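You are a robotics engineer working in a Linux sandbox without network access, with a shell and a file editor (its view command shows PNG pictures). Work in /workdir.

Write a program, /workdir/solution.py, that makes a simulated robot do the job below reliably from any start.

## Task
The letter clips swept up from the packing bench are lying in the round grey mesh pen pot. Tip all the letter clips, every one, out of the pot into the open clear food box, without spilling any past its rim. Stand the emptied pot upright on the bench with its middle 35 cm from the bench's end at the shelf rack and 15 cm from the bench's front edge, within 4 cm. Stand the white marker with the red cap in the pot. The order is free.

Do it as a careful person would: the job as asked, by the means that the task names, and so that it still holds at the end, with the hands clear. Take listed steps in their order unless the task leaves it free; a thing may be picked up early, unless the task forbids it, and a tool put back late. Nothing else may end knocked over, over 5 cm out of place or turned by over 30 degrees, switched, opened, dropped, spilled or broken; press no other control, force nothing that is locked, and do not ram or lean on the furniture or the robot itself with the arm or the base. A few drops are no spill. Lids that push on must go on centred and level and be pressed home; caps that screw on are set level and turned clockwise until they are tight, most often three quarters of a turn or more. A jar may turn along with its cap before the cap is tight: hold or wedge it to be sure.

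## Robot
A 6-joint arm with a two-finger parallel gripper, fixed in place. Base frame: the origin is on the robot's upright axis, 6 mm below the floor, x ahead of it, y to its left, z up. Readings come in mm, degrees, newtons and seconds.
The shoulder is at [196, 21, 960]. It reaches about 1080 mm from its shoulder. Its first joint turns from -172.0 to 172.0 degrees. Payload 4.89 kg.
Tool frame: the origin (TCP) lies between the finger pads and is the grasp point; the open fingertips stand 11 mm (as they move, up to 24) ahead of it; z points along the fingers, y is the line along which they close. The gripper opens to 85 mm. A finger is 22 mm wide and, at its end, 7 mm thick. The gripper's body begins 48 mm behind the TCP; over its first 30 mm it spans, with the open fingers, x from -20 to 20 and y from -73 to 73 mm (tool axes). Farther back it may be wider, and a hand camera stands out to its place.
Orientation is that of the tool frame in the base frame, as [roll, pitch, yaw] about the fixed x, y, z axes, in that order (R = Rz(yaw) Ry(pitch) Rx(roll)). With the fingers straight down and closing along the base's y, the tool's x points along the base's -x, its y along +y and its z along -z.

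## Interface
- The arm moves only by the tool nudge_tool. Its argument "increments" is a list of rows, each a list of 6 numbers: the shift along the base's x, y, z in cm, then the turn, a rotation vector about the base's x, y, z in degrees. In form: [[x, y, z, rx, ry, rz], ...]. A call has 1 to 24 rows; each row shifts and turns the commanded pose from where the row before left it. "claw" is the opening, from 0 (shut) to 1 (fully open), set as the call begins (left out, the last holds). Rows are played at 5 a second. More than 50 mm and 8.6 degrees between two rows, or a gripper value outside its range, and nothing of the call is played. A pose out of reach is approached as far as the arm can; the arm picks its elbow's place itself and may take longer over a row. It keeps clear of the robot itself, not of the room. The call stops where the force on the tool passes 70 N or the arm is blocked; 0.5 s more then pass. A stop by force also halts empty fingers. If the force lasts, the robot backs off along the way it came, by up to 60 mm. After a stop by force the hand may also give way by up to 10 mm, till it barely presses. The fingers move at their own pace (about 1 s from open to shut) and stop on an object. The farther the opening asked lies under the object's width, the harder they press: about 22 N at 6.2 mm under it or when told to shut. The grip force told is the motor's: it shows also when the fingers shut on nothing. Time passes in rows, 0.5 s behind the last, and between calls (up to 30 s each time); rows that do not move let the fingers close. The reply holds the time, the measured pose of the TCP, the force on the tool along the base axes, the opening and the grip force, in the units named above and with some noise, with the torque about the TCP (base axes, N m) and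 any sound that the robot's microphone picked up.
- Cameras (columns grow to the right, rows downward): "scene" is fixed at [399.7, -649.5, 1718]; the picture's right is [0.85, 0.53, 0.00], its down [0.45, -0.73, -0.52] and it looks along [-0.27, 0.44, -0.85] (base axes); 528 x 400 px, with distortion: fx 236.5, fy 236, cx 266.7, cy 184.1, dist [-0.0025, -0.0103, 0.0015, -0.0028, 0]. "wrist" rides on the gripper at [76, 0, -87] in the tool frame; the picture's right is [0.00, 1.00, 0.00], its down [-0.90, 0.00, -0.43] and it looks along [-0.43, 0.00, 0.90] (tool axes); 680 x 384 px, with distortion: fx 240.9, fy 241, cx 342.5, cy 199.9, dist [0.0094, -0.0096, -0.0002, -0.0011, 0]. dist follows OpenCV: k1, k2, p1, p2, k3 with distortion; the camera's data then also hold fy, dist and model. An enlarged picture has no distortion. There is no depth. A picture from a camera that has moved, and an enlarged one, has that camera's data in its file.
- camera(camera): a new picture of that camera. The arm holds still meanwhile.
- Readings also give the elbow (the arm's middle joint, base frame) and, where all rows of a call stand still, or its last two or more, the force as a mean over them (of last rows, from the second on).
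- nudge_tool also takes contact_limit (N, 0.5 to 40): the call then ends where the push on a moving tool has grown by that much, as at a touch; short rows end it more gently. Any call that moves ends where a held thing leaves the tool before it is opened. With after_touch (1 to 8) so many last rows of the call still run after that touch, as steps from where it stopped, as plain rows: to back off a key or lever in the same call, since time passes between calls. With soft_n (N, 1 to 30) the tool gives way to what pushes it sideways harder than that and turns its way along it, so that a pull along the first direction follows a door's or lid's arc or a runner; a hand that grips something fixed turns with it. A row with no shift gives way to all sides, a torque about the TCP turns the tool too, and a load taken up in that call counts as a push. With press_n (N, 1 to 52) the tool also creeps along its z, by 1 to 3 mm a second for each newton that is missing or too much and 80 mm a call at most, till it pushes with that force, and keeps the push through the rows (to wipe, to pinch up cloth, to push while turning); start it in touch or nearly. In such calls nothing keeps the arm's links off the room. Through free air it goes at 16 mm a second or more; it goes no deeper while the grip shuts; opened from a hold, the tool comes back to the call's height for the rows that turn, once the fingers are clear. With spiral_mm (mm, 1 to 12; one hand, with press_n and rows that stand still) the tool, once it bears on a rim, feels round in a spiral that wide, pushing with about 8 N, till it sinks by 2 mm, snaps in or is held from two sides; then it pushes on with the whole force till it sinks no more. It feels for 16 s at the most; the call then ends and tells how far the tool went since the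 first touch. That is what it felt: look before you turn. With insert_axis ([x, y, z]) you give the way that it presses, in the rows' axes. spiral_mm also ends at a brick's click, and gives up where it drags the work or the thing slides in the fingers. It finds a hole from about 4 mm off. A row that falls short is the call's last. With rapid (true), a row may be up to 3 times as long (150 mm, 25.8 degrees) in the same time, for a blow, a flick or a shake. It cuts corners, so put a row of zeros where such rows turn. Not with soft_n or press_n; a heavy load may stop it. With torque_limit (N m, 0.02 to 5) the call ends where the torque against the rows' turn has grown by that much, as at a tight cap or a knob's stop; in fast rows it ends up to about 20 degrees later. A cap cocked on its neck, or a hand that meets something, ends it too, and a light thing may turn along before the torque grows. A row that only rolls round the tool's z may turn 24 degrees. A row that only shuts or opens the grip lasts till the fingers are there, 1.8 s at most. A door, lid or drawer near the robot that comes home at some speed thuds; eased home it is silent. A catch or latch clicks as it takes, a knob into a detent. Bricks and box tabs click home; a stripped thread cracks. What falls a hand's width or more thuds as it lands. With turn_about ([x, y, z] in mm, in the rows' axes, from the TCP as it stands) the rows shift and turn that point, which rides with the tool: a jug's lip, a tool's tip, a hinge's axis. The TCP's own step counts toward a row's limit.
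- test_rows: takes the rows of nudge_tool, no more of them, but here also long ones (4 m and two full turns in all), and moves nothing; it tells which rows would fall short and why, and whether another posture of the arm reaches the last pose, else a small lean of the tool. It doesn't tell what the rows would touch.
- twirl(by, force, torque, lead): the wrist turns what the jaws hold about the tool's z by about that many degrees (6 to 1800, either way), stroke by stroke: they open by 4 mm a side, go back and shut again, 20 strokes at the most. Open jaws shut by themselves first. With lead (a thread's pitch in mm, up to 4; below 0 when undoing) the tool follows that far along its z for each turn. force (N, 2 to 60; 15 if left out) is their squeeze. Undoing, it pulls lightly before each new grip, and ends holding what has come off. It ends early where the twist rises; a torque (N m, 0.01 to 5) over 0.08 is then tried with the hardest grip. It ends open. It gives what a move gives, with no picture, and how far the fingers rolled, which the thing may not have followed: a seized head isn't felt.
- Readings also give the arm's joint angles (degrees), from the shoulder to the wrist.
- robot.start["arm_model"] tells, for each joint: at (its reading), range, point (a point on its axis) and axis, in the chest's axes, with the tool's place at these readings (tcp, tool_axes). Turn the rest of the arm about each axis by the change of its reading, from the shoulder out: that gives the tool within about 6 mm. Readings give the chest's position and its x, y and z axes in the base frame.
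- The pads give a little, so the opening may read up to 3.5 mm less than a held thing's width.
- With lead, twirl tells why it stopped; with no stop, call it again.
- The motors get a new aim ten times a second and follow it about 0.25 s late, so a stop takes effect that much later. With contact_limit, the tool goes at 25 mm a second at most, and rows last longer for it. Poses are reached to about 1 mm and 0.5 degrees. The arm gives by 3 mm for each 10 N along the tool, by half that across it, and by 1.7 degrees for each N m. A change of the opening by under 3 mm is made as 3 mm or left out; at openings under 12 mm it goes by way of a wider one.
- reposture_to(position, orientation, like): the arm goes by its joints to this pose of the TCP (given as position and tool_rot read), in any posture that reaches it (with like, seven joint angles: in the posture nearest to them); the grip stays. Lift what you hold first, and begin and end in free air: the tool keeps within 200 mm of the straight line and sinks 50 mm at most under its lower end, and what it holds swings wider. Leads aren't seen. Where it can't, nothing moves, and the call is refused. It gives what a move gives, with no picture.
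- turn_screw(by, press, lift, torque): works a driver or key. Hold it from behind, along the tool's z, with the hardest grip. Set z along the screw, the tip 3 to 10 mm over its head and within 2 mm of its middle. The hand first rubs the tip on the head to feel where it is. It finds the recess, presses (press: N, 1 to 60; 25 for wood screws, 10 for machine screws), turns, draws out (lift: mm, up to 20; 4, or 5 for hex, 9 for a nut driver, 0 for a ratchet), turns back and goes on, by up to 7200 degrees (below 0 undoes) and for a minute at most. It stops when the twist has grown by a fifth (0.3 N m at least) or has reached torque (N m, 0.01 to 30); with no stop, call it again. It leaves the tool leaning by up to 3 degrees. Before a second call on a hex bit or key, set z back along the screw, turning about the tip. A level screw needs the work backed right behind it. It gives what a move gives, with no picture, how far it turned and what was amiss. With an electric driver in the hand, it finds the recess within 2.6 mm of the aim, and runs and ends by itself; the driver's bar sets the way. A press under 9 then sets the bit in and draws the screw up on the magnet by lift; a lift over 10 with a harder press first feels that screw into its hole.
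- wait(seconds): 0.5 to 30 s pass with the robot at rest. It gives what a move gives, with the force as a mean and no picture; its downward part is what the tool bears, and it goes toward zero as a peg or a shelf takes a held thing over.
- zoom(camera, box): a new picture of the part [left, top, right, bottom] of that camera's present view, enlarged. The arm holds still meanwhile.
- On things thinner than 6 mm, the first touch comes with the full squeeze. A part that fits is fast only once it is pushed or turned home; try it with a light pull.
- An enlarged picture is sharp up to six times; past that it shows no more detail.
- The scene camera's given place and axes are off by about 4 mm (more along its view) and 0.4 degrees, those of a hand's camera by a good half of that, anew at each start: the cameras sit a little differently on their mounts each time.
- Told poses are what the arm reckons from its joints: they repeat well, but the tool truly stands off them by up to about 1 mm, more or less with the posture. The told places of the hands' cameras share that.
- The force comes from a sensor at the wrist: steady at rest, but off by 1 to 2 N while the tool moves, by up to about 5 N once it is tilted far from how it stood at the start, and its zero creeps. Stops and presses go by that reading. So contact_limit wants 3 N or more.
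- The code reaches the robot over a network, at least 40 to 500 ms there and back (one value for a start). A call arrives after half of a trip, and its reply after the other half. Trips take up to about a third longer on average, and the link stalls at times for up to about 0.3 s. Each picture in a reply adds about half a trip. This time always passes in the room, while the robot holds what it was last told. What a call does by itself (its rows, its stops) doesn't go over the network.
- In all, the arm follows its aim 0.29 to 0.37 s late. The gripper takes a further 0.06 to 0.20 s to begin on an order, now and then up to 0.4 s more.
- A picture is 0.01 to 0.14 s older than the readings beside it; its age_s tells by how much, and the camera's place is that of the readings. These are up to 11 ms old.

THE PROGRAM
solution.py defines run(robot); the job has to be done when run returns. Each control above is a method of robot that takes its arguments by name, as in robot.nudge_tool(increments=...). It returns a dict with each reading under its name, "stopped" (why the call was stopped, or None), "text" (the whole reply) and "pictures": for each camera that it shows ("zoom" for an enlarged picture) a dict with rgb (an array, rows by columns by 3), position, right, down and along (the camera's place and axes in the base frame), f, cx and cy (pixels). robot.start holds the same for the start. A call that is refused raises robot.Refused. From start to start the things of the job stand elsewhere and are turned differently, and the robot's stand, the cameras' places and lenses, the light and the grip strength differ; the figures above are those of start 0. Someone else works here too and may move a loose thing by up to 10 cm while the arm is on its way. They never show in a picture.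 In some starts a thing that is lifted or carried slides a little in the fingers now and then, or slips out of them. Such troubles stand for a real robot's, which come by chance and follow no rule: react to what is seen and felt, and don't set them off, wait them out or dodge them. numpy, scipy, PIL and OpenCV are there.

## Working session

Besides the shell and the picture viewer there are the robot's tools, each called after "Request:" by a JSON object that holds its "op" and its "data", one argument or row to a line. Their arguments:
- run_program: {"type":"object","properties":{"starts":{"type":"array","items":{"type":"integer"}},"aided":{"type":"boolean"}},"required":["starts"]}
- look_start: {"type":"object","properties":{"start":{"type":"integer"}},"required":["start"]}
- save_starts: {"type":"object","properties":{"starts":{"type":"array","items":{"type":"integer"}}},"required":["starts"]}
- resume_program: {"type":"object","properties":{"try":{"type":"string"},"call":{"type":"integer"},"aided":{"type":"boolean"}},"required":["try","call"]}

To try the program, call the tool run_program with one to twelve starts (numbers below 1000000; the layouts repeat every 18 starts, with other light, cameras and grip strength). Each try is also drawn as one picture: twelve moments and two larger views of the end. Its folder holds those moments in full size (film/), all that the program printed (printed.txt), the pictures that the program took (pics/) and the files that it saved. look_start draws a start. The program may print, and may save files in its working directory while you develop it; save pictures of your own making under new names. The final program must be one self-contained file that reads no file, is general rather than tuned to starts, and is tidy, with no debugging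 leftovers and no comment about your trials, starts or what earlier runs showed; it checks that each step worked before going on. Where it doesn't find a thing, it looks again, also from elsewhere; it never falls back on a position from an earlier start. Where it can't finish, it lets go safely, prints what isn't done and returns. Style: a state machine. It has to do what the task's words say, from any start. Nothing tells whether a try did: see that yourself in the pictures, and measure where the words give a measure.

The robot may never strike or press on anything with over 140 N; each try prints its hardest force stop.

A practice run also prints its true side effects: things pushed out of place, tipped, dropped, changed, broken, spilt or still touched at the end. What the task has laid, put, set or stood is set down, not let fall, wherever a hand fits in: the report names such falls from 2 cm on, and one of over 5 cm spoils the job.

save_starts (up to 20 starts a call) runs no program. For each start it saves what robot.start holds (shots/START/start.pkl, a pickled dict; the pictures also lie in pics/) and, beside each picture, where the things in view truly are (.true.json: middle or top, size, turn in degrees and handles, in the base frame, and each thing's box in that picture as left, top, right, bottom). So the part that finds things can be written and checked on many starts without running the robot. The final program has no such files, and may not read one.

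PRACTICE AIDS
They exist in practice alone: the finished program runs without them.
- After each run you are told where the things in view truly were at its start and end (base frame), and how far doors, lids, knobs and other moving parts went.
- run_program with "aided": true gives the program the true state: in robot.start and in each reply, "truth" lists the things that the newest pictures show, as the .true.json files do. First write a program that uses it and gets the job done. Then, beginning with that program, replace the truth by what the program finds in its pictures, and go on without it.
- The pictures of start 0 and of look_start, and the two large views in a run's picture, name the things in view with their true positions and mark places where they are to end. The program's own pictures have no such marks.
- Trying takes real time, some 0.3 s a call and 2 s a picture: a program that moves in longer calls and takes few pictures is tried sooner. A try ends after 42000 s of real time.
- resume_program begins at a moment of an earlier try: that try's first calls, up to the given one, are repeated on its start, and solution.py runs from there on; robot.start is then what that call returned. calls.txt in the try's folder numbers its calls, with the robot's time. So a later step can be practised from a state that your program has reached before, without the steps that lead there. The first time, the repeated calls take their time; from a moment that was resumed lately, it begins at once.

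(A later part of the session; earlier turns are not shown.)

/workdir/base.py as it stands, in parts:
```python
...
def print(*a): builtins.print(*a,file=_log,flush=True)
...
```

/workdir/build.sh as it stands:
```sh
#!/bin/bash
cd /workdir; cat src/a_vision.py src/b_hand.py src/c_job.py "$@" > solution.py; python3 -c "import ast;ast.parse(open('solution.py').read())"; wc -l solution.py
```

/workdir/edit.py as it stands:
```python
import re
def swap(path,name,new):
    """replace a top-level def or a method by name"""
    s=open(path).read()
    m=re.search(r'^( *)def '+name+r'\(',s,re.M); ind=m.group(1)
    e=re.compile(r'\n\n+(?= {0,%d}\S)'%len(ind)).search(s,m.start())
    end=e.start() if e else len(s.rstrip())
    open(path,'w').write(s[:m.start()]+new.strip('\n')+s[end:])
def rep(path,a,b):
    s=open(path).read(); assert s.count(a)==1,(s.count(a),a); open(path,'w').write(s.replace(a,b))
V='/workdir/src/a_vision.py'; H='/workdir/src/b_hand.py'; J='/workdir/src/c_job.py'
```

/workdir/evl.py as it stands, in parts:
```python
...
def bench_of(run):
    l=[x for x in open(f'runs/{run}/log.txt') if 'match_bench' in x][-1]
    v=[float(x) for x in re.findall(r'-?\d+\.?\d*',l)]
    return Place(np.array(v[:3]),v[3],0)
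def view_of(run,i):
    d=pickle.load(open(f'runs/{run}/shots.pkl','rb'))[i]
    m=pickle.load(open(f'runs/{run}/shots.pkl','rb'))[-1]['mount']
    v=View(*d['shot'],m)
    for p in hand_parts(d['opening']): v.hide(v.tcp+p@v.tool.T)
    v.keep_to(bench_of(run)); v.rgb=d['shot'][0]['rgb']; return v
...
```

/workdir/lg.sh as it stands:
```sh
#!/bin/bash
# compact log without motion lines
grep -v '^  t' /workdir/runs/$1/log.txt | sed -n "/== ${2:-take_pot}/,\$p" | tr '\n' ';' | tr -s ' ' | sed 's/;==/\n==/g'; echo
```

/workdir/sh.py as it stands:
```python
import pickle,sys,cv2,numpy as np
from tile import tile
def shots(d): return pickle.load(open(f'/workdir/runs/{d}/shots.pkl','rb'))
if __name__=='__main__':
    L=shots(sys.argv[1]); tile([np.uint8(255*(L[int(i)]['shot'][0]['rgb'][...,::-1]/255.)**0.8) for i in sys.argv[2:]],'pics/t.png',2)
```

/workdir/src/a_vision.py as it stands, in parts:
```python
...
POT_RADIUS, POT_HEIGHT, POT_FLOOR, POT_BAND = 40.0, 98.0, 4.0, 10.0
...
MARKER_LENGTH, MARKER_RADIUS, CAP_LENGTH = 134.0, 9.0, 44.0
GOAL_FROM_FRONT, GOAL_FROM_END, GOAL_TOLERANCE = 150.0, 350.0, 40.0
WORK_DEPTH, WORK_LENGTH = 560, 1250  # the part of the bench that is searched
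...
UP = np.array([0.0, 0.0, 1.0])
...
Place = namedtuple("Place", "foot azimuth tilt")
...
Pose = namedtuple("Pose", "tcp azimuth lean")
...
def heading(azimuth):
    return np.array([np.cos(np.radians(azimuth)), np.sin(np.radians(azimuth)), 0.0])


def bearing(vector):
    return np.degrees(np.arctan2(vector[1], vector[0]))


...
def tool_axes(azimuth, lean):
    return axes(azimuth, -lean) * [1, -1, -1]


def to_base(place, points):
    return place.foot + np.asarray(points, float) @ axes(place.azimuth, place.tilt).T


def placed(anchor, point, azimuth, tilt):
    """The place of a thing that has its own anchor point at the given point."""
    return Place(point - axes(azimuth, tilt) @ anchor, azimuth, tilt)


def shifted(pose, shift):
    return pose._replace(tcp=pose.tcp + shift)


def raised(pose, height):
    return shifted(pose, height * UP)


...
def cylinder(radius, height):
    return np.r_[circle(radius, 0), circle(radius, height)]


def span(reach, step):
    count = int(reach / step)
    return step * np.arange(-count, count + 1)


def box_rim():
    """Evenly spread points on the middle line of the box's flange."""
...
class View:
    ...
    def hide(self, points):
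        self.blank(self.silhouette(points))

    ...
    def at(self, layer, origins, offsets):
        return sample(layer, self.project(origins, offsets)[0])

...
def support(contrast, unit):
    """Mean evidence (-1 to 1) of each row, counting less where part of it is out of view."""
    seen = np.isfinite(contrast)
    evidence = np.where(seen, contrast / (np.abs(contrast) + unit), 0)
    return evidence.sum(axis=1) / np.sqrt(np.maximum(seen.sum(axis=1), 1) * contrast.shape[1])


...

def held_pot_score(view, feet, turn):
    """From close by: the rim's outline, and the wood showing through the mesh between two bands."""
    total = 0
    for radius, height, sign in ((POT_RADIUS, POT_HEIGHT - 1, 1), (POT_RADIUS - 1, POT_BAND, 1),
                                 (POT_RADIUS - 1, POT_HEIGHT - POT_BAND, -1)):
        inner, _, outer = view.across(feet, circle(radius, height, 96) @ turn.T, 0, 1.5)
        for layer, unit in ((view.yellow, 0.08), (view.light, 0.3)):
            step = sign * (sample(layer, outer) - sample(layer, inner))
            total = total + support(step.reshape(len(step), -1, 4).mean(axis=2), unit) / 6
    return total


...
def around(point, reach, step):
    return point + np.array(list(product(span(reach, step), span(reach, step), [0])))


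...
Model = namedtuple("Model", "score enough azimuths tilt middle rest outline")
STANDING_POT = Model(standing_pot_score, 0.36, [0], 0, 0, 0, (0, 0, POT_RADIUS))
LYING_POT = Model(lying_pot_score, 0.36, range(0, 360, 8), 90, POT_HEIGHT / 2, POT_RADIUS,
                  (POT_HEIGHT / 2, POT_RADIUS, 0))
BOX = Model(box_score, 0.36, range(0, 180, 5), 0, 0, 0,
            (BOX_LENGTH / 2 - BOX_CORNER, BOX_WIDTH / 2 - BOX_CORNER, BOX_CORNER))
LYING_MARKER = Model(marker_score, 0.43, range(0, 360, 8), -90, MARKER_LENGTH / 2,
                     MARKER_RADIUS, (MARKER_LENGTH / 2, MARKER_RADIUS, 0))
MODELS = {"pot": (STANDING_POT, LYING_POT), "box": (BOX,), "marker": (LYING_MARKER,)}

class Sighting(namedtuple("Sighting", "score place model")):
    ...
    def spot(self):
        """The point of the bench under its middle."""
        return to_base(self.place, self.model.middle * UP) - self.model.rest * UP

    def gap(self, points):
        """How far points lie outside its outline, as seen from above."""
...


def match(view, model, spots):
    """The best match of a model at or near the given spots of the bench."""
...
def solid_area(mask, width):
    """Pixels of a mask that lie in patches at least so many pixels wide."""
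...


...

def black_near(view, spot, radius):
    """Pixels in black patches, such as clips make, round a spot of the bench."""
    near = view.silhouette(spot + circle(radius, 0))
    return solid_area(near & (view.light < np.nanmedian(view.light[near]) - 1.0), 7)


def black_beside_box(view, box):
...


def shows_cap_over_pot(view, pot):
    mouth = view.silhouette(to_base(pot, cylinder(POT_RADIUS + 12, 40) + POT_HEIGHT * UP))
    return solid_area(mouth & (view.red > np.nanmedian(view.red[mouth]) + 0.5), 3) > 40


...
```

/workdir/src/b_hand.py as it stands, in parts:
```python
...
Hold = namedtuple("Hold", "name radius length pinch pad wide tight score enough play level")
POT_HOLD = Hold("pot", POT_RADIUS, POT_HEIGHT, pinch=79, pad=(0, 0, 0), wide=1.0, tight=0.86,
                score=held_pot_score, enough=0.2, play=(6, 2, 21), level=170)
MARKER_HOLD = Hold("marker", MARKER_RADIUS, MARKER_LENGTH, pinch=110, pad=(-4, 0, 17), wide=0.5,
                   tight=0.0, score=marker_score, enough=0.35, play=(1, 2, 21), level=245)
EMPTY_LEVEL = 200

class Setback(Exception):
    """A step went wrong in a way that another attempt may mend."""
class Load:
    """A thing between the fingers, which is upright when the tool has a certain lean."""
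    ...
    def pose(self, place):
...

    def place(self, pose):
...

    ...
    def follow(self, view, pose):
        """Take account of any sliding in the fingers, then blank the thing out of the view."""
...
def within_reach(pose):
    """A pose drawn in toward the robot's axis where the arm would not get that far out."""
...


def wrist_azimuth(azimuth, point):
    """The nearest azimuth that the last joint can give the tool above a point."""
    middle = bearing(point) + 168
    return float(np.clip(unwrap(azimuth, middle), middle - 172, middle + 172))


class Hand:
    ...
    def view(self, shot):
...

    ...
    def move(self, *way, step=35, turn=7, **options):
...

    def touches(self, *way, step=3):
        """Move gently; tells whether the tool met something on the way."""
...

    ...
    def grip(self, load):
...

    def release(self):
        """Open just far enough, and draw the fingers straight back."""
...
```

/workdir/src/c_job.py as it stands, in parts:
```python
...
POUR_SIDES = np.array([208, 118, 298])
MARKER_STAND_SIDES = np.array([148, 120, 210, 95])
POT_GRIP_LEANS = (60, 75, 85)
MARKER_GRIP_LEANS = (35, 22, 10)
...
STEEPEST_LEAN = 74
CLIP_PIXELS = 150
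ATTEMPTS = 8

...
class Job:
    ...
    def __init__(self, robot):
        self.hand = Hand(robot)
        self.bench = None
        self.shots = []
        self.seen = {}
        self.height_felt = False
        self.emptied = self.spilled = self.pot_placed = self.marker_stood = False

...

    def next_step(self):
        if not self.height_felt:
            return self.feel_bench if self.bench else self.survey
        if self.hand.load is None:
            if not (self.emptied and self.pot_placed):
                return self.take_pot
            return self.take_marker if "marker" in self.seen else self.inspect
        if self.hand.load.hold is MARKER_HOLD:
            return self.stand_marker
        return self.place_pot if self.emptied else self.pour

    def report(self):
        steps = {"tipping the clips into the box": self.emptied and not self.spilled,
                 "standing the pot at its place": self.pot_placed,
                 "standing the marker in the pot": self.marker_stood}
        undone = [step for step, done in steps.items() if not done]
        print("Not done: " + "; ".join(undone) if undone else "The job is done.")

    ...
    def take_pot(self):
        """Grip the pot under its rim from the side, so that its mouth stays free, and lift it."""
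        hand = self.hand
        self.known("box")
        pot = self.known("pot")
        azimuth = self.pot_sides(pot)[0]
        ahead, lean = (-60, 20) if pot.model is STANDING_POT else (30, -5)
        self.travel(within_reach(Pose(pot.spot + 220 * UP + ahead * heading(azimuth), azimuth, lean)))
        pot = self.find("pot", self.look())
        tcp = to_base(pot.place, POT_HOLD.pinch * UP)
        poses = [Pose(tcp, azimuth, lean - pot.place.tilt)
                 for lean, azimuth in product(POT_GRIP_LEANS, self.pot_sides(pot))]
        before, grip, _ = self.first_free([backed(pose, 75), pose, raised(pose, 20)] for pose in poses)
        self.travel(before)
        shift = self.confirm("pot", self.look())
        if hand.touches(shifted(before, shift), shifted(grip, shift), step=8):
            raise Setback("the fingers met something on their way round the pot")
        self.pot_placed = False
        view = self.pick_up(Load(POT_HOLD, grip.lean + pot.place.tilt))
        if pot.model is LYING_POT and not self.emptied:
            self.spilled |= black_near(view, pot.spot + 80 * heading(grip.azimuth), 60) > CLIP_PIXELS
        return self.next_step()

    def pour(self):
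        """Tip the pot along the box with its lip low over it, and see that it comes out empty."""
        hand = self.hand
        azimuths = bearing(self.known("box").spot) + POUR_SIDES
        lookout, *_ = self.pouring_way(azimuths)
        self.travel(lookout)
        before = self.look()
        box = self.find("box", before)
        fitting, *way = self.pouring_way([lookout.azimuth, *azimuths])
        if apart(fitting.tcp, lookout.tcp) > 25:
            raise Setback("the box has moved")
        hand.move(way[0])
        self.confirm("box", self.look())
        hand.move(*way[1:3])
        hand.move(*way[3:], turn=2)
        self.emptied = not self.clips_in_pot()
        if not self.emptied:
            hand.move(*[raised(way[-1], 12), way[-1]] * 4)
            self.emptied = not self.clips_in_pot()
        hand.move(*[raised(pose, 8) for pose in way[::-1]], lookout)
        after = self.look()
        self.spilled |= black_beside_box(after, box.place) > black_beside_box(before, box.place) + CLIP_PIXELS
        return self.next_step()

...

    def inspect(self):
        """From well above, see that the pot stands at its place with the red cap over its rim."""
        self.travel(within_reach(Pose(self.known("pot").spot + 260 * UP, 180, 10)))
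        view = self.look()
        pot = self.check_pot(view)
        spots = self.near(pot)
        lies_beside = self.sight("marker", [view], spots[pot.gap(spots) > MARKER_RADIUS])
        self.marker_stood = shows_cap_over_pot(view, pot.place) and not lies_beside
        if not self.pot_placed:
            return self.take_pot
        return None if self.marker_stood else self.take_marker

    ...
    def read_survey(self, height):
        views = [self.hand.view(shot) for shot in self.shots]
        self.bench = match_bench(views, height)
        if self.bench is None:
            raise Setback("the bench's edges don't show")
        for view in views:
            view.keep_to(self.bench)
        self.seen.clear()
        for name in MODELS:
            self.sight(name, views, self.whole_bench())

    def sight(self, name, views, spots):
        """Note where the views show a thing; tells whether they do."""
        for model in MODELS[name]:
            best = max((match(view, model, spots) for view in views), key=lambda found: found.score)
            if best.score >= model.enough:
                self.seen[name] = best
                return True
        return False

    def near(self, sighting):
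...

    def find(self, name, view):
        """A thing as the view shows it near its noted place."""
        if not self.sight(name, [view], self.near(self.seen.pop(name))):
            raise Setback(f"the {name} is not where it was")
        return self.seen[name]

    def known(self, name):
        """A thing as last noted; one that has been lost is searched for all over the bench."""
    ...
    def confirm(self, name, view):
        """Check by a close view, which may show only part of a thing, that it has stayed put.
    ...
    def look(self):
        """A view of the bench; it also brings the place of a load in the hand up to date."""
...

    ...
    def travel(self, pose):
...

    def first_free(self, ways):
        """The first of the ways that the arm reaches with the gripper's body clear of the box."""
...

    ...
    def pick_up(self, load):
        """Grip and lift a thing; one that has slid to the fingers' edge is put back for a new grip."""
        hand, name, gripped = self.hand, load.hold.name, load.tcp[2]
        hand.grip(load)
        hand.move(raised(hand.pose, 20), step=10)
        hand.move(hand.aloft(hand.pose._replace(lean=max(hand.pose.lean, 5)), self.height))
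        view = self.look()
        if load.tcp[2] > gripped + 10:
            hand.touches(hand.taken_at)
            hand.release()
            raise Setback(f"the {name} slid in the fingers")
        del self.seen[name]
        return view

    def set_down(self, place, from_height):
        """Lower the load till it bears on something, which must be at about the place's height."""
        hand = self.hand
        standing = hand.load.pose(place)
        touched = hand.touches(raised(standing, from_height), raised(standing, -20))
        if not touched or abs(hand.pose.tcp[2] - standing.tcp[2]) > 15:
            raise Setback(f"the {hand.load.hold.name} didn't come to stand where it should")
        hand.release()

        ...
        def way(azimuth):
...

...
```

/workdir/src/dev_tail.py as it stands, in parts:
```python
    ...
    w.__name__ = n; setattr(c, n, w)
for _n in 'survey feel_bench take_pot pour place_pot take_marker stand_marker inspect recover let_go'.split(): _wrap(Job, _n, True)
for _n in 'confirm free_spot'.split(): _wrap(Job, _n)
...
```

Request:
{"op": "resume_program", "data": {
  "try": "017_start32",
  "call": 25
}}

```text
start 32: the program ran to its end; ended at 255 s after 68 calls; force stops 0; side effects: none; picture: runs/021_start32/film.png
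truly, at the start (base frame, mm): pen pot middle [680.0, -187.0, 956.0], turned 149.0 degrees; food box middle [598.0, -20.0, 938.0], turned -178.0 degrees; letter clip middle [679.0, -188.0, 917.0], turned 149.0 degrees; letter clip middle [679.0, -188.0, 930.0], turned 149.0 degrees; letter clip middle [679.0, -188.0, 943.0], turned 149.0 degrees; packing bench top [945.0, -275.0, 907.0], turned -89.0 degrees; marker pen middle [911.0, 5.0, 916.0], turned 1.0 degrees; clip tail middle [681.0, -185.0, 948.0], turned to -0.0 degrees (shut 0.0, open 22.0)
truly, at the end (base frame, mm): pen pot middle [676.0, 168.0, 956.0], turned -116.0 degrees; food box middle [605.0, -21.0, 938.0], turned -180.0 degrees; letter clip middle [614.0, -10.0, 918.0], turned 178.0 degrees; letter clip middle [560.0, -21.0, 917.0], turned 12.0 degrees; letter clip middle [768.0, -298.0, 914.0], turned -55.0 degrees; packing bench top [945.0, -275.0, 907.0], turned -89.0 degrees; marker pen middle [674.0, 168.0, 971.0], turned 73.0 degrees; marker cap middle [674.0, 169.0, 1023.0], turned 73.0 degrees; clip tail middle [561.0, -25.0, 922.0], turned to -0.0 degrees (shut 0.0, open 22.0); cleaning cloth middle [916.0, 324.0, 920.0], its own corners [[836.0, 390.0, 910.0], [833.0, 376.0, 916.0], [825.0, 377.0, 922.0], [845.0, 391.0, 928.0]], 28% lying open; top drawer middle [775.0, 162.0, 777.0], slid to 0.0 (shut 0.0, open 475.0)
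truly, parts that move: clip tail turns from 0 (shut) to 22 (open) degrees: -0 at the start, -0 to -0 on the way, -0 at the end; top drawer slides from 0 (shut) to 475 (open) mm: 0 at the start, 0 to 0 on the way, 0 at the end; second drawer slides from 0 (shut) to 475 (open) mm: 0 at the start, 0 to 0 on the way, 0 at the end; kitchen scale tare button slides from 0 (shut) to 2 (open) mm: -0 at the start, -0 to -0 on the way, -0 at the end; clip tail turns from 0 (shut) to 22 (open) degrees: -0 at the start, -0 to -0 on the way, -0 at the end; clip tail turns from 0 (shut) to 22 (open) degrees: -0 at the start, -0 to -0 on the way, -0 at the end; clip tail turns from 0 (shut) to 22 (open) degrees: -0 at the start, -0 to -0 on the way, -0 at the end; clip tail turns from 0 (shut) to 22 (open) degrees: -0 at the start, -0 to -0 on the way, -0 at the end
The job is done.
goal [676.5 169.8 907.1]
```

```bash
cd /workdir && ./lg.sh 021_start32 | head -3; python3 sh.py 021_start32 4 5 6 18
```

```text
== take_pot; pic 4; match standing_pot 0.15 [ 844. -363.2 907.1] az0; match lying_pot 0.41 [ 736. -248. 907.1] az305; pic 5; match lying_pot 0.62 [ 735.6 -249. 907.1] az307; confirm pot . -> [-1.5 -1.5 0. ]; pic 6; follow 0.25 [-5.4 -0.3 78.9] 76.0; solid_area 0
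== pour; pic 7; follow 0.28 [-10.4 0.7 80.3] 79.5; match box 0.50 [597.6 -20.4 907.1] az2; pic 8; follow 0.26 [-5.5 -0. 78.4] 78.5; match box 0.50 [615.8 -19.4 907.1] az2; confirm box . -> [1.5 0.5 0. ]; pic 9; solid_area 0; pic 10; follow 0.32 [-6.6 0.4 79.6] 77.0; solid_area 0; solid_area 0
== place_pot; free_spot 62.00 28.00 -> [676.5 169.8 907.1]; pic 11; follow 0.26 [-5.7 -0.3 78. ] 78.0; pic 12; match standing_pot 0.68 [676.5 169.8 907.1] az0
```

View /workdir/pics/t.png

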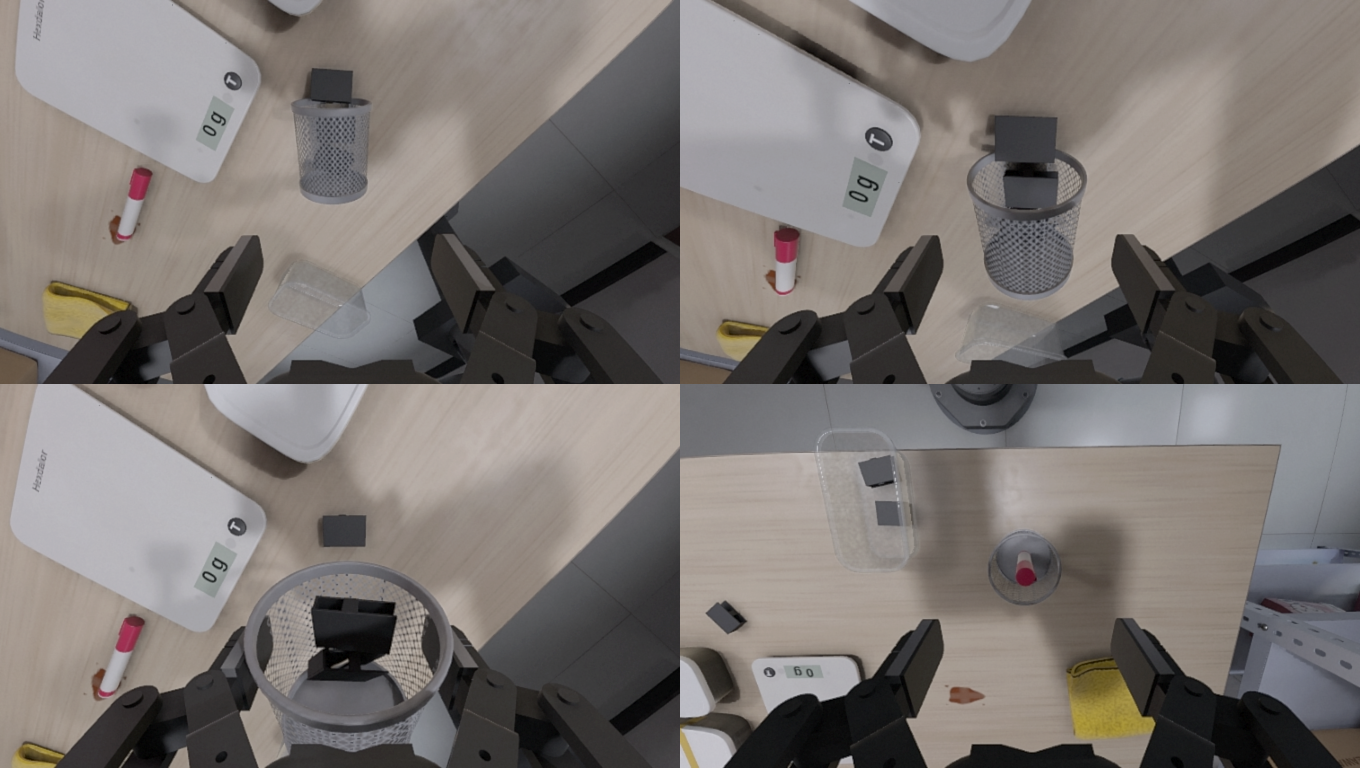

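```bash
cd /workdir && cat > evc.py <<'EOF'
from evl import *
for i in (4,6,18):
    v=view_of('021_start32',i); c=np.array([768,-298,907.1+13.])
    g=np.array(list(product(np.arange(-45,45,.5),np.arange(-45,45,.5),[0])))
    L=v.at(v.woody,c+g,np.zeros(3)).reshape(180,180); Y=v.at(v.yellow,c+g,np.zeros(3)).reshape(180,180)
    t=(L[85:95,85:95].mean()+np.nanmedian(L))/2
    n,lab=cv2.connectedComponents(cv2.morphologyEx(np.uint8(L<t),cv2.MORPH_OPEN,np.ones((9,9))))
    r=cv2.minAreaRect(np.float32(g[(lab==lab[90,90]).ravel()][:,:2]))
    print(i,np.round(r[0],1),np.round(r[1],1),round(r[2]),'eye',v.eye.round(),'woody step',round(np.nanmedian(L)-L[90,90],2),'yellow',Y[90,90].round(2))
EOF
python3 evc.py; python3 - <<'EOF'
import json,glob
for f in glob.glob('/workdir/shots/0/pics/*.true.json')[:2]:
    d=json.load(open(f))
    for t in (d if isinstance(d,list) else d.get('things',d)):
        if 'clip' in str(t)[:60]: print(str(t)[:200])
EOF
```

```text
4 [2.6 0.5] [58.1 35.9] 29 eye [ 780. -327. 1208.] woody step 0.36 yellow -0.17
6 [2.5 0.9] [46.4 32.1] 36 eye [ 791. -327. 1170.] woody step 0.51 yellow -0.16
18 [ 0.5 10.1] [47.6 45.3] 36 eye [ 620.  164. 1266.] woody step 0.5 yellow -0.18
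{'name': 'letter clip', 'centre': [527.0, -483.0, 925.0], 'size': [36.0, 44.0, 12.0], 'yaw': 94.0, 'tilt': 0, 'foot_top_z': [919.0, 931.0], 'box': [258, 245, 275, 259]}
{'name': 'letter clip', 'centre': [527.0, -483.0, 938.0], 'size': [36.0, 44.0, 12.0], 'yaw': 94.0, 'tilt': 0, 'foot_top_z': [932.0, 943.0], 'box': [256, 247, 273, 263]}
{'name': 'letter clip', 'centre': [527.0, -483.0, 950.0], 'size': [36.0, 44.0, 12.0], 'yaw': 94.0, 'tilt': 0, 'foot_top_z': [945.0, 956.0], 'box': [256, 251, 272, 266]}
{'name': 'letter clip', 'centre': [527.0, -483.0, 925.0], 'size': [36.0, 44.0, 12.0], 'yaw': 94.0, 'tilt': 0, 'foot_top_z': [919.0, 931.0]}
{'name': 'letter clip', 'centre': [527.0, -483.0, 938.0], 'size': [36.0, 44.0, 12.0], 'yaw': 94.0, 'tilt': 0, 'foot_top_z': [932.0, 943.0]}
{'name': 'letter clip', 'centre': [527.0, -483.0, 950.0], 'size': [36.0, 44.0, 12.0], 'yaw': 94.0, 'tilt': 0, 'foot_top_z': [945.0, 956.0]}
```

```bash
cd /workdir && python3 - <<'EOF'
from edit import *
import re
rep(V,"GOAL_FROM_FRONT, GOAL_FROM_END,","CLIP_DEPTH, CLIP_WIDTH, CLIP_HEIGHT = 33.0, 44.0, 12.0\nGOAL_FROM_FRONT, GOAL_FROM_END,")
rep(V,"def held_pot_score(",'''def clip_score(view, feet, turn):
    """A dark grey rectangle on bare wood."""
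    frame = np.array([(x, y, 1) for x, y in product(span(1, 0.5), repeat=2) if 1 in (abs(x), abs(y))])
    top = np.array([CLIP_DEPTH / 2, CLIP_WIDTH / 2, CLIP_HEIGHT - 2])
    core, inner, outer = (frame * (top + [off, off, 0]) @ turn.T for off in (-10, -2.5, 4))
    wood = view.at(view.woody, feet, outer)
    signs = [(wood - view.at(view.woody, feet, inner)) / 4, (wood - view.at(view.woody, feet, core)) / 4,
             0.12 - np.abs(view.at(view.yellow, feet, outer)), -0.03 - view.at(view.yellow, feet, core)]
    return support(np.min(signs, axis=0), 0.04)


def held_pot_score(''')
rep(V,'''MODELS = {"pot": (STANDING_POT, LYING_POT), "box": (BOX,), "marker": (LYING_MARKER,)}''',
'''LYING_CLIP = Model(clip_score, 0.4, range(0, 180, 10), 0, 0, 0, (CLIP_DEPTH / 2, CLIP_WIDTH / 2, 0))
MODELS = {"pot": (STANDING_POT, LYING_POT), "box": (BOX,), "marker": (LYING_MARKER,), "clip": (LYING_CLIP,)}''')
s=open(V).read(); a=s.index('def black_near'); b=s.index('def shows_cap_over_pot'); open(V,'w').write(s[:a]+s[b:])
EOF
cat > evc.py <<'EOF'
from evl import *
import glob,os
for run,i,xy in [('021_start32',k,(768,-298)) for k in (0,1,4,5,6,18)]+[('018_start28',9,(624,-543))]:
    v=view_of(run,i); z=bench_of(run).foot[2]; m=match(v,LYING_CLIP,around(np.r_[xy,z],130,4)); print(run,i,'%.2f'%m.score,(m.spot[:2]-xy).round(),m.place.azimuth)
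o=[]
for d in sorted(glob.glob('runs/01[27]_start*')):
    run=d[5:]; log=open(d+'/log.txt').read()
    m=re.search(r'pic (\d+)\n\s+follow.*\n\s+solid_area.*\n\s+solid_area',log)
    if not m: continue
    i=int(m.group(1)); bx=re.findall(r'match box \S+ \[(.*?)\] az(\S+)',log)[-2]
    box=Place(np.array([float(x) for x in bx[0].split()]),float(bx[1]),0)
    v=view_of(run,i); v.hide(to_base(box, np.r_[box_rim(), box_rim() * [1, 1, 0]]))
    v.hide(v.tcp+(cylinder(44,102)-[0,0,79])@tool_axes(0,60)@v.tool.T)
    m=match(v,LYING_CLIP,around(box.foot,180,4))
    b=bench_of(run); m2=match(view_of(run,0),LYING_CLIP,to_base(b, list(product(range(10, WORK_DEPTH, 5), range(-WORK_LENGTH, -30, 5), [0]))))
    o.append('%s %.2f %.2f'%(run[9:],m.score,m2.score))
print(*o,sep=' | ')
EOF
python3 evc.py
```

```text
021_start32 0 0.17 [32. 47.] 34.2
021_start32 1 0.15 [-29.  88.] 101.2
021_start32 4 0.59 [5. 1.] 128.0
021_start32 5 0.51 [5. 2.] 127.2
021_start32 6 0.67 [3. 2.] 125.0
021_start32 18 0.50 [5. 7.] 36.6
018_start28 9 0.48 [ 3. -2.] 38.0
13 0.09 0.21 | 14 0.08 0.27 | 15 0.09 0.35 | 16 0.07 0.37 | 18 0.08 0.34 | 19 0.23 0.41 | 20 0.06 0.34 | 22 0.16 0.38 | 23 0.08 0.30 | 24 0.20 0.38 | 25 0.31 0.40 | 26 0.11 0.35 | 27 0.13 0.30 | 29 0.10 0.34 | 30 0.09 0.37 | 31 0.15 0.30 | 33 0.13 0.39 | 34 0.09 0.39 | 35 0.09 0.32 | 36 0.08 0.42 | 37 0.18 0.33
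```

```bash
cd /workdir && python3 - <<'EOF'
from edit import *
rep(V,"Model(clip_score, 0.4,","Model(clip_score, 0.44,")
rep(H,"EMPTY_LEVEL = 200",'''CLIP_HOLD = Hold("clip", CLIP_WIDTH / 2, CLIP_HEIGHT, pinch=6, pad=(0, 0, 15), wide=0.66, tight=0.25,
                 score=clip_score, enough=0.4, play=(3, 1, 3), level=160)
EMPTY_LEVEL = 200''')
rep(J,"CLIP_PIXELS = 150\n","")
rep(J,"MARKER_STAND_SIDES = np","POT_FILLING_SIDES = np")
rep(J,"self.emptied = self.spilled = self.pot_placed","self.emptied = self.pot_placed")
rep(J,"self.emptied and not self.spilled",'self.emptied and "clip" not in self.seen')
swap(J,'next_step','''
    def next_step(self):
        if not self.height_felt:
            return self.feel_bench if self.bench else self.survey
        if self.hand.load:
            return {"pot": self.place_pot if self.emptied else self.pour, "clip": self.return_clip,
                    "marker": self.stand_marker}[self.hand.load.hold.name]
        if self.pot_placed and "clip" in self.seen:
            return self.take_clip
        if not (self.emptied and self.pot_placed):
            return self.take_pot
        return self.take_marker if "marker" in self.seen else self.inspect
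''')
rep(J,'''            self.spilled |= black_near(view, pot.spot + 80 * heading(grip.azimuth), 60) > CLIP_PIXELS
''','''            self.sight("clip", [view], self.near(pot) + 80 * heading(grip.azimuth))
''')
rep(J,'''        before = self.look()
        box = self.find("box", before)
''','''        box = self.find("box", self.look())
''')
rep(J,'''        after = self.look()
        self.spilled |= black_beside_box(after, box.place) > black_beside_box(before, box.place) + CLIP_PIXELS
''','''        self.sight("clip", [self.look()], self.near(box))
''')
rep(J,'''        for name in MODELS:
''','''        for name in ("pot", "box", "marker"):
''')
swap(J,'take_marker','''
    def take_clip(self):
        """Pinch up a clip that has fallen on the bench."""
        clip = self.approach("clip")
        self.pinch_up(CLIP_HOLD, clip.place, [0])
        return self.next_step()

    def return_clip(self):
        """Put the clip back into the pot, to be tipped out again."""
        place = self.carry_over_pot()
        self.hand.touches(self.hand.load.pose(place._replace(foot=place.foot + (POT_HEIGHT - 20) * UP)))
        self.hand.release()
        self.emptied = False
        return self.next_step()

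    def take_marker(self):
        """Pinch the marker's cap with the fingers leaning toward its tail, and lift it."""
        self.pinch_up(MARKER_HOLD, self.approach("marker").place, MARKER_GRIP_LEANS)
        return self.next_step()
''')
EOF
```

```text
(no output)
```

```bash
cd /workdir && python3 - <<'EOF'
from edit import *
rep(J,'''        self.height_felt = False
''','''        self.spill_spots = []  # where clips may have got onto the bench
        self.height_felt = False
''')
rep(J,'self.emptied and "clip" not in self.seen','self.emptied and not self.spill_spots')
rep(J,'''        if self.pot_placed and "clip" in self.seen:
            return self.take_clip
''','''        if self.pot_placed and self.spill_spots:
            return self.seek_clips
''')
rep(J,'''        view = self.pick_up(Load(POT_HOLD, grip.lean + pot.place.tilt))
        if pot.model is LYING_POT and not self.emptied:
            self.sight("clip", [view], self.near(pot) + 80 * heading(grip.azimuth))
''','''        if pot.model is LYING_POT and not self.emptied:
            self.spill_spots.append(pot.spot)
        self.pick_up(Load(POT_HOLD, grip.lean + pot.place.tilt))
''')
rep(J,"        view = self.look()\n        if load.tcp","        self.look()\n        if load.tcp")
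rep(J,"        del self.seen[name]\n        return view\n","        del self.seen[name]\n")
rep(J,'''        self.sight("clip", [self.look()], self.near(box))
''','''        self.look()
''')
rep(J,'''        hand.move(*way[1:3])
''','''        self.spill_spots.append(box.spot)
        hand.move(*way[1:3])
''')
s=open(J).read(); a=s.index('    def take_clip'); b=s.index('    def inspect')
open(J,'w').write(s[:a]+'''    def seek_clips(self):
        """See from above that no clip lies on the bench round the box or where the pot fell over."""
        spot = self.spill_spots[0]
        self.travel(overlooking(spot, 230, 110))
        if self.sight("clip", [self.look()], around(spot, 200, 4)):
            return self.take_clip
        del self.spill_spots[0]
        return self.next_step()

    def take_clip(self):
        """Pinch up a stray clip by its ends."""
        self.pinch_up(CLIP_HOLD, [0])
        self.emptied = False
        return self.return_clip

    def return_clip(self):
        """Put the clip back into the pot as deep as the fingers go, to be tipped out again."""
        floor = self.carry_over_pot()
        self.hand.touches(raised(self.hand.load.pose(floor), POT_HEIGHT - 20))
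        self.hand.release()
        return self.next_step()

    def take_marker(self):
        """Pinch up the marker by its cap, with the fingers leaning toward its tail."""
        self.pinch_up(MARKER_HOLD, MARKER_GRIP_LEANS)
        return self.stand_marker

    def stand_marker(self):
        """Turn the marker upright over the pot, and lower it till it stands on the pot's floor."""
        self.set_down(self.carry_over_pot(), POT_HEIGHT + 15)
        return self.inspect

'''+s[b:])
rep(J,'''    def set_down(''','''    def pinch_up(self, hold, leans):
        """Feel for the bench with the fingertips astride a low thing, then pick the thing up."""
        hand = self.hand
        thing = self.known(hold.name)
        self.travel(overlooking(thing.spot, 130, wrist_azimuth(thing.place.azimuth, thing.spot)))
        thing = self.find(hold.name, self.look())
        pinch, tilt = hold.pinch * UP, thing.place.tilt
        place = placed(pinch, to_base(thing.place, pinch), wrist_azimuth(thing.place.azimuth, thing.spot), tilt)
        poses = [Load(hold, lean + tilt).pose(place) for lean in leans]
        above, grip = self.first_free([raised(pose, 30), pose] for pose in poses)
        hand.move(above, claw=hold.wide)
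        grip = shifted(grip, self.confirm(hold.name, self.look()))
        hand.touches(raised(grip, 25), raised(grip, -10))
        if hand.pose.tcp[2] > grip.tcp[2] + 4:
            raise Setback("the fingers met something above the bench")
        hand.move(raised(hand.pose, 4))
        self.pick_up(Load(hold, grip.lean + tilt))

    def carry_over_pot(self):
        """Bring the load upright over the pot's mouth; gives its place on the pot's floor."""
        load, spot = self.hand.load, self.known("pot").spot
        self.travel(Pose(spot + 245 * UP, bearing(spot) + POT_FILLING_SIDES[0], -20))
        spot = self.find("pot", self.look()).spot
        poses = [load.pose(Place(spot, azimuth, 0)) for azimuth in bearing(spot) + POT_FILLING_SIDES]
        above, = self.first_free([raised(pose, POT_HEIGHT + 24)] for pose in poses)
        self.travel(above)
        self.confirm("pot", self.look())
        return Place(spot + POT_FLOOR * UP, above.azimuth, 0)

    def set_down(''')
rep(H,"def wrist_azimuth(",'''def overlooking(spot, height, azimuth):
    """A pose with the TCP at a height over the bench and the camera right above a spot of it."""
    return within_reach(Pose(spot + height * UP - 60 * heading(azimuth), azimuth, 10))


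def wrist_azimuth(''')
rep(J,'''        """Note where the views show a thing; tells whether they do."""
''','''        """Note at which of the spots, outside other things, the views show a thing; tells whether they do."""
        self.seen.pop(name, None)
        for other in self.seen.values():
            spots = spots[other.gap(spots) > 12]
''')
rep(J,"self.near(self.seen.pop(name))","self.near(self.seen[name])")
rep(J,'''        spots = self.near(pot)
        lies_beside = self.sight("marker", [view], spots[pot.gap(spots) > MARKER_RADIUS])
''','''        lies_beside = self.sight("marker", [view], self.near(pot))
''')
EOF
./build.sh src/dev_tail.py
```

```text
1050 solution.py
```

Request:
{"op": "resume_program", "data": {
  "try": "017_start32",
  "call": 25
}}

```text
start 32: the program ran to its end; ended at 436 s after 160 calls; force stops 0; side effects: none; picture: runs/022_start32/film.png
truly, at the start (base frame, mm): pen pot middle [680.0, -187.0, 956.0], turned 149.0 degrees; food box middle [598.0, -20.0, 938.0], turned -178.0 degrees; letter clip middle [679.0, -188.0, 917.0], turned 149.0 degrees; letter clip middle [679.0, -188.0, 930.0], turned 149.0 degrees; letter clip middle [679.0, -188.0, 943.0], turned 149.0 degrees; packing bench top [945.0, -275.0, 907.0], turned -89.0 degrees; marker pen middle [911.0, 5.0, 916.0], turned 1.0 degrees; clip tail middle [681.0, -185.0, 948.0], turned to -0.0 degrees (shut 0.0, open 22.0)
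truly, at the end (base frame, mm): pen pot middle [676.0, 170.0, 956.0], turned -146.0 degrees; food box middle [597.0, -20.0, 938.0], turned -178.0 degrees; letter clip middle [639.0, -11.0, 917.0], turned -126.0 degrees; letter clip middle [562.0, -31.0, 918.0], turned 91.0 degrees; letter clip middle [598.0, -31.0, 926.0], turned 118.0 degrees; packing bench top [945.0, -275.0, 907.0], turned -89.0 degrees; marker pen middle [673.0, 170.0, 971.0], turned 70.0 degrees; marker cap middle [674.0, 171.0, 1023.0], turned 70.0 degrees; clip tail middle [636.0, -9.0, 922.0], turned to -0.0 degrees (shut 0.0, open 22.0); clip tail middle [603.0, -29.0, 929.0], turned to -0.0 degrees (shut 0.0, open 22.0); clip tail middle [558.0, -31.0, 913.0], turned to -0.0 degrees (shut 0.0, open 22.0); cleaning cloth middle [916.0, 324.0, 920.0], its own corners [[836.0, 390.0, 910.0], [833.0, 376.0, 916.0], [825.0, 377.0, 922.0], [845.0, 391.0, 928.0]], 28% lying open; top drawer middle [775.0, 162.0, 777.0], slid to 0.0 (shut 0.0, open 475.0)
truly, parts that move: clip tail turns from 0 (shut) to 22 (open) degrees: -0 at the start, -0 to -0 on the way, -0 at the end; kitchen scale tare button slides from 0 (shut) to 2 (open) mm: -0 at the start, -0 to -0 on the way, -0 at the end; top drawer slides from 0 (shut) to 475 (open) mm: 0 at the start, 0 to 0 on the way, 0 at the end; second drawer slides from 0 (shut) to 475 (open) mm: 0 at the start, 0 to 0 on the way, 0 at the end; clip tail turns from 0 (shut) to 22 (open) degrees: -0 at the start, -0 to -0 on the way, -0 at the end; clip tail turns from 0 (shut) to 22 (open) degrees: -0 at the start, -0 to -0 on the way, -0 at the end; clip tail turns from 0 (shut) to 22 (open) degrees: -0 at the start, -0 to -0 on the way, -0 at the end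; clip tail turns from 0 (shut) to 22 (open) degrees: -0 at the start, -0 to -0 on the way, -0 at the end
Setback in take_pot: the pot is not where it was
Setback in take_pot: the pot is not where it was
Setback in take_pot: the pot has moved
The job is done.
goal [676.4 170.8 907.1]
```

```bash
cd /workdir && ./lg.sh 022_start32 seek_clips | head -16 | sed 's/ 907.1//g; s/match //g' | cut -c1-420; sed -n '/== take_clip/,/== seek/p' runs/022_start32/log.txt | grep '^  t' | cut -c1-90
```

```text
(no output)
```

```bash
cd /workdir && sed -i "s/place_pot take_marker/place_pot seek_clips take_clip return_clip take_marker/" src/dev_tail.py; ./lg.sh 022_start32 place_pot | head -11 | sed 's/ 907.1//g; s/match //g' | cut -c1-620; sed -n '/match clip/,/== take_pot/p' runs/022_start32/log.txt | grep '^  t' | cut -c1-90 | head -16
```

```text
== place_pot; free_spot 62.00 28.00 -> [676.4 170.8]; pic 19; follow 0.28 [-7.4 -0.3 81.2] 75.0; pic 20; standing_pot 0.67 [675. 168.4] az0; pic 21; clip 0.71 [ 768.2 -296.4] az125; pic 22; clip 0.70 [ 770.6 -296.8] az127; pic 23; clip 0.67 [ 770.2 -298.8] az125; confirm clip . -> [-0.5 -2. 0. ]; pic 24; follow 0.10 [ 0. 0. 21.] 0.0; pic 25; follow 0.13 [ 0. 0. 21.] 0.0; standing_pot 0.63 [675.4 166.4] az0; pic 26; follow 0.03 [ 0. 0. 21.] 0.0; standing_pot 0.45 [675.8 167.8] az0; confirm pot . -> [0.5 1.5 0. ]; pic 27; clip 0.11 [ 920. -407.] az73; pic 28; clip 0.09 [ 554.6 -216.2] az89
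== take_pot; pic 29; standing_pot 0.12 [719.4 255.8] az0; lying_pot 0.45 [728.4 292.4] az61; pic 30; lying_pot 0.44 [732.6 294.8] az64; confirm pot . -> [3. 3. 0.]; pic 31; follow 0.30 [-3.8 -0. 84.3] 68.0
== pour; pic 32; follow 0.33 [-1.4 -0. 85.5] 56.0; box 0.58 [596.2 -20.8] az3; pic 33; follow 0.31 [-0.7 0.3 84.9] 55.0; box 0.44 [595.2 -19.4] az3; confirm box . -> [-1. 1. 0.]; pic 34; solid_area 0; pic 35; follow 0.35 [-1.7 0.6 85.8] 56.0
== place_pot; free_spot 62.00 28.00 -> [676.4 170.8]; pic 36; follow 0.28 [-2.1 -0.1 86. ] 56.5; pic 37; standing_pot 0.68 [676.8 171.2] az0; pic 38; clip 0.17 [674. 85.4] az65; pic 39; clip 0.12 [632. 152.2] az82
== take_marker; pic 40; marker 0.74 [908.7 -1.7] az91; pic 41; marker 0.74 [910.1 -2.3] az92; confirm marker . -> [ 1.5 -0.5 0. ]; pic 42; follow 0.63 [ 16.5 -1.3 120.5] -51.5
== stand_marker; pic 43; follow 0.57 [ 17.4 -0.3 116.6] -52.5; standing_pot 0.55 [676.8 169.] az0; pic 44; follow 0.52 [ 18.2 0. 120.3] -52.5; standing_pot 0.38 [676.8 169.] az0; confirm pot . -> [0. 0. 0.]
== inspect; pic 45; standing_pot 0.49 [675.8 170.] az0; marker 0.13 [751.8 178.] az8; solid_area 292;
  t284.1 [ 741.4 -318.9 1037. ] 126 10 w 85.2 F [0.2, 0.3, -0.2]  
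  t286.2 [ 770.2 -296.5  959.2] 127 -0 w 56.4 F [0.9, 0.8, -0.3]  
  t290.4 [ 770.5 -299.2  926.9] 127 -0 w 56.4 F [0.9, 0.4, 0.9] stopped in row 15: the for
  t291.5 [ 770.5 -299.2  930.8] 127 -0 w 56.4 F [0.8, 0.5, -0.3]  
  t293.8 [ 770.5 -299.3  930.9] 127 -0 w 44.0 F [0.9, 0.4, -0.1]  
  t295.1 [ 770.5 -299.1  951. ] 127 -0 w 44.0 F [0.5, 0.3, -0.4]  
  t296.9 [ 753.9 -292.  1066.5] 127 5 w 44.0 F [0.3, 0.6, -0.1]  
  t301.5 [ 675.8  168.4 1152.8] 162 -20 w 43.6 F [0.5, 0.3, 0.4]  
  t304.1 [ 675.6  165.8 1050.1] 162 -0 w 43.6 F [0.8, 0.8, 0.0]  
  t308.3 [ 675.6  165.8 1009.3] 162 -0 w 43.6 F [0.4, 0.5, 0.2]  
  t311.9 [ 675.8  165.9 1009.2] 162 0 w 56.8 F [0.4, 0.5, -0.1]  
  t313.8 [ 675.3  166.  1068.5] 162 0 w 56.8 F [0.6, 0.8, -1.5]  
  t318.3 [ 702.9 -283.5 1137.9] 110 10 w 85.2 F [0.3, 0.6, 0.0]  
  t321.5 [ 619.   -76.1 1136.9] 110 10 w 85.2 F [-0.1, 0.1, 0.1]  
  t391.5 [ 617.3  -76.7 1136.5] 110 10 w 85.2 F [-0.2, 0.8, 0.2]  
  t394.9 [ 839.5  -58.4 1037.4] 93 10 w 85.2 F [-1.1, 0.7, 0.2]  
```

```bash
cd /workdir && ./lg.sh 022_start32 feel_bench | head -8 | sed 's/ 907.1//g; s/match //g; s/standing_pot [^;]*;//g' | cut -c1-520; ./lg.sh 021_start32 feel_bench | head -1 | sed 's/ 907.1//g; s/match //g; s/standing_pot [^;]*;//g' | cut -c1-520; python3 sh.py 022_start32 4 9
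```

```text
== feel_bench; free_spot 110 80 -> [674.4 172.8 908. ]; pic 3; mount_error [-2. -2.4 1.4]; match_bench ([518.8 517.4] 1.25 0);    lying_pot 0.34 [ 742.3 -262.3] az125; lying_pot 0.57 [ 735.6 -246.6] az306; lying_pot 0.46 [ 737. -246.1] az306; box 0.48 [593.6 -23.] az2; box 0.53 [596.2 -20.6] az2; box 0.47 [597.2 -19.4] az2; marker 0.19 [ 866.6 -476.8] az105; marker 0.55 [906.3 -3.3] az92; marker 0.27 [ 866.8 -514.6] az94
== take_pot; pic 4;  lying_pot 0.41 [ 737.6 -250.6] az129; pic 5; lying_pot 0.33 [ 787. -318.6] az127;  lying_pot 0.33 [ 787. -318.6] az127
== recover
== take_pot; pic 6;  lying_pot 0.43 [ 736. -246.] az307; pic 7;  lying_pot 0.39 [ 738.2 -250.6] az129; pic 8; lying_pot 0.33 [ 786.6 -318.] az127;  lying_pot 0.33 [ 786.6 -318.] az127
== recover
== take_pot; pic 9;  lying_pot 0.41 [ 735.6 -246.] az307; pic 10;  lying_pot 0.39 [ 739.6 -257.4] az303; pic 11; lying_pot 0.55 [ 735.2 -248.4] az306;  lying_pot 0.55 [ 735.2 -248.4] az306
== recover
== take_pot; pic 12;  lying_pot 0.41 [ 735.2 -248.4] az305; pic 13; lying_pot 0.59 [ 735.6 -248.4] az307; confirm pot . -> [-1. -1. 0.]; pic 14; follow 0.25 [-5.4 -0.3 79.3] 77.0
== feel_bench; free_spot 110 80 -> [674.4 172.8 908. ]; pic 3; mount_error [-2. -2.4 1.4]; match_bench ([518.9 516.4] 1.25 0);    lying_pot 0.33 [ 738.7 -253.6] az314; lying_pot 0.56 [ 736. -247.4] az306; lying_pot 0.46 [ 737.1 -247.] az306; box 0.49 [593.6 -23.] az2; box 0.53 [596.6 -21.] az2; box 0.47 [597.1 -19.4] az2; marker 0.18 [ 865.8 -476.6] az108; marker 0.55 [906.7 -2.7] az92; marker 0.27 [ 867.1 -515.2] az93
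```

View /workdir/pics/t.png

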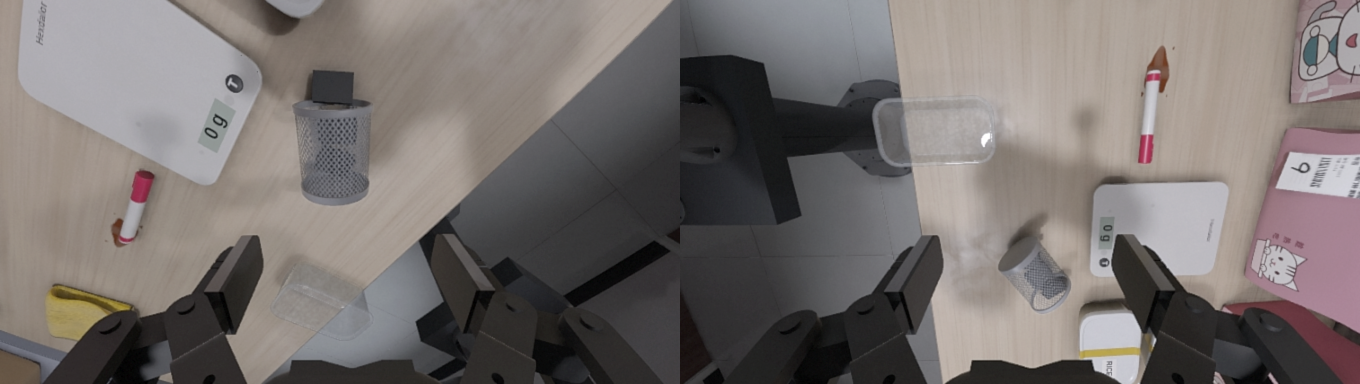

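```bash
cd /workdir && python3 - <<'EOF'
from edit import *
rep(J,'''        ahead, lean = (-60, 20) if pot.model is STANDING_POT else (30, -5)
        self.travel(within_reach(Pose(pot.spot + 220 * UP + ahead''','''        up, ahead, lean = (220, -60, 20) if pot.model is STANDING_POT else (130, 50, -10)
        self.travel(within_reach(Pose(pot.spot + up * UP + ahead''')
rep(J,'"""Put the clip back into the pot as deep as the fingers go, to be tipped out again."""','"""Let the clip go in the pot\'s mouth, which is too narrow for the fingers, to tip it out again."""')
rep(J,"POT_HEIGHT - 20))","POT_HEIGHT - POT_FLOOR))")
EOF
./build.sh src/dev_tail.py; tail -3 runs/018_start28/calls.txt
```

```text
1050 solution.py
31 85.8 s nudge_tool
32 88.6 s wait
33 88.8 s camera
```

Request:
{"op": "resume_program", "data": {
  "try": "017_start28",
  "call": 41
}}

```text
start 28: the program ran to its end; ended at 285 s after 72 calls; force stops 0; side effects: none; picture: runs/023_start28/film.png
truly, at the start (base frame, mm): pen pot middle [539.0, -391.0, 956.0], turned -145.0 degrees; food box middle [584.0, -209.0, 937.0], turned -39.0 degrees; letter clip middle [541.0, -392.0, 929.0], turned -145.0 degrees; letter clip middle [541.0, -392.0, 942.0], turned -145.0 degrees; packing bench top [917.0, -338.0, 907.0], turned -92.0 degrees; marker pen middle [896.0, -57.0, 916.0], turned -2.0 degrees
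truly, at the end (base frame, mm): pen pot middle [670.0, 117.0, 956.0], turned -30.0 degrees; food box middle [582.0, -209.0, 937.0], turned -39.0 degrees; letter clip middle [554.0, -171.0, 933.0], turned 70.0 degrees; letter clip middle [560.0, -204.0, 928.0], turned 62.0 degrees; letter clip middle [534.0, -179.0, 928.0], turned -23.0 degrees; packing bench top [917.0, -338.0, 907.0], turned -92.0 degrees; marker pen middle [668.0, 116.0, 970.0], turned 65.0 degrees; marker cap middle [669.0, 117.0, 1022.0], turned 65.0 degrees; cleaning cloth middle [916.0, 262.0, 919.0], its own corners [[840.0, 332.0, 910.0], [836.0, 318.0, 915.0], [829.0, 320.0, 921.0], [849.0, 332.0, 927.0]], 28% lying open; clip tail middle [560.0, -173.0, 932.0], turned to -0.0 degrees (shut 0.0, open 22.0); top drawer middle [768.0, 107.0, 777.0], slid to 0.0 (shut 0.0, open 475.0); clip tail middle [537.0, -185.0, 929.0], turned to -0.0 degrees (shut 0.0, open 22.0); clip tail middle [562.0, -210.0, 930.0], turned to -0.0 degrees (shut 0.0, open 22.0)
truly, parts that move: clip tail turns from 0 (shut) to 22 (open) degrees: -0 at the start, -0 to -0 on the way, -0 at the end; top drawer slides from 0 (shut) to 475 (open) mm: 0 at the start, 0 to 0 on the way, 0 at the end; second drawer slides from 0 (shut) to 475 (open) mm: 0 at the start, 0 to 0 on the way, 0 at the end; kitchen scale tare button slides from 0 (shut) to 2 (open) mm: -0 at the start, -0 to -0 on the way, -0 at the end; clip tail turns from 0 (shut) to 22 (open) degrees: -0 at the start, -0 to -0 on the way, -0 at the end; clip tail turns from 0 (shut) to 22 (open) degrees: -0 at the start, -0 to -0 on the way, -0 at the end; clip tail turns from 0 (shut) to 22 (open) degrees: -0 at the start, -0 to -0 on the way, -0 at the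 end; clip tail turns from 0 (shut) to 22 (open) degrees: -0 at the start, -0 to -0 on the way, -0 at the end
The job is done.
goal [672.5 117.6 905.9]
```

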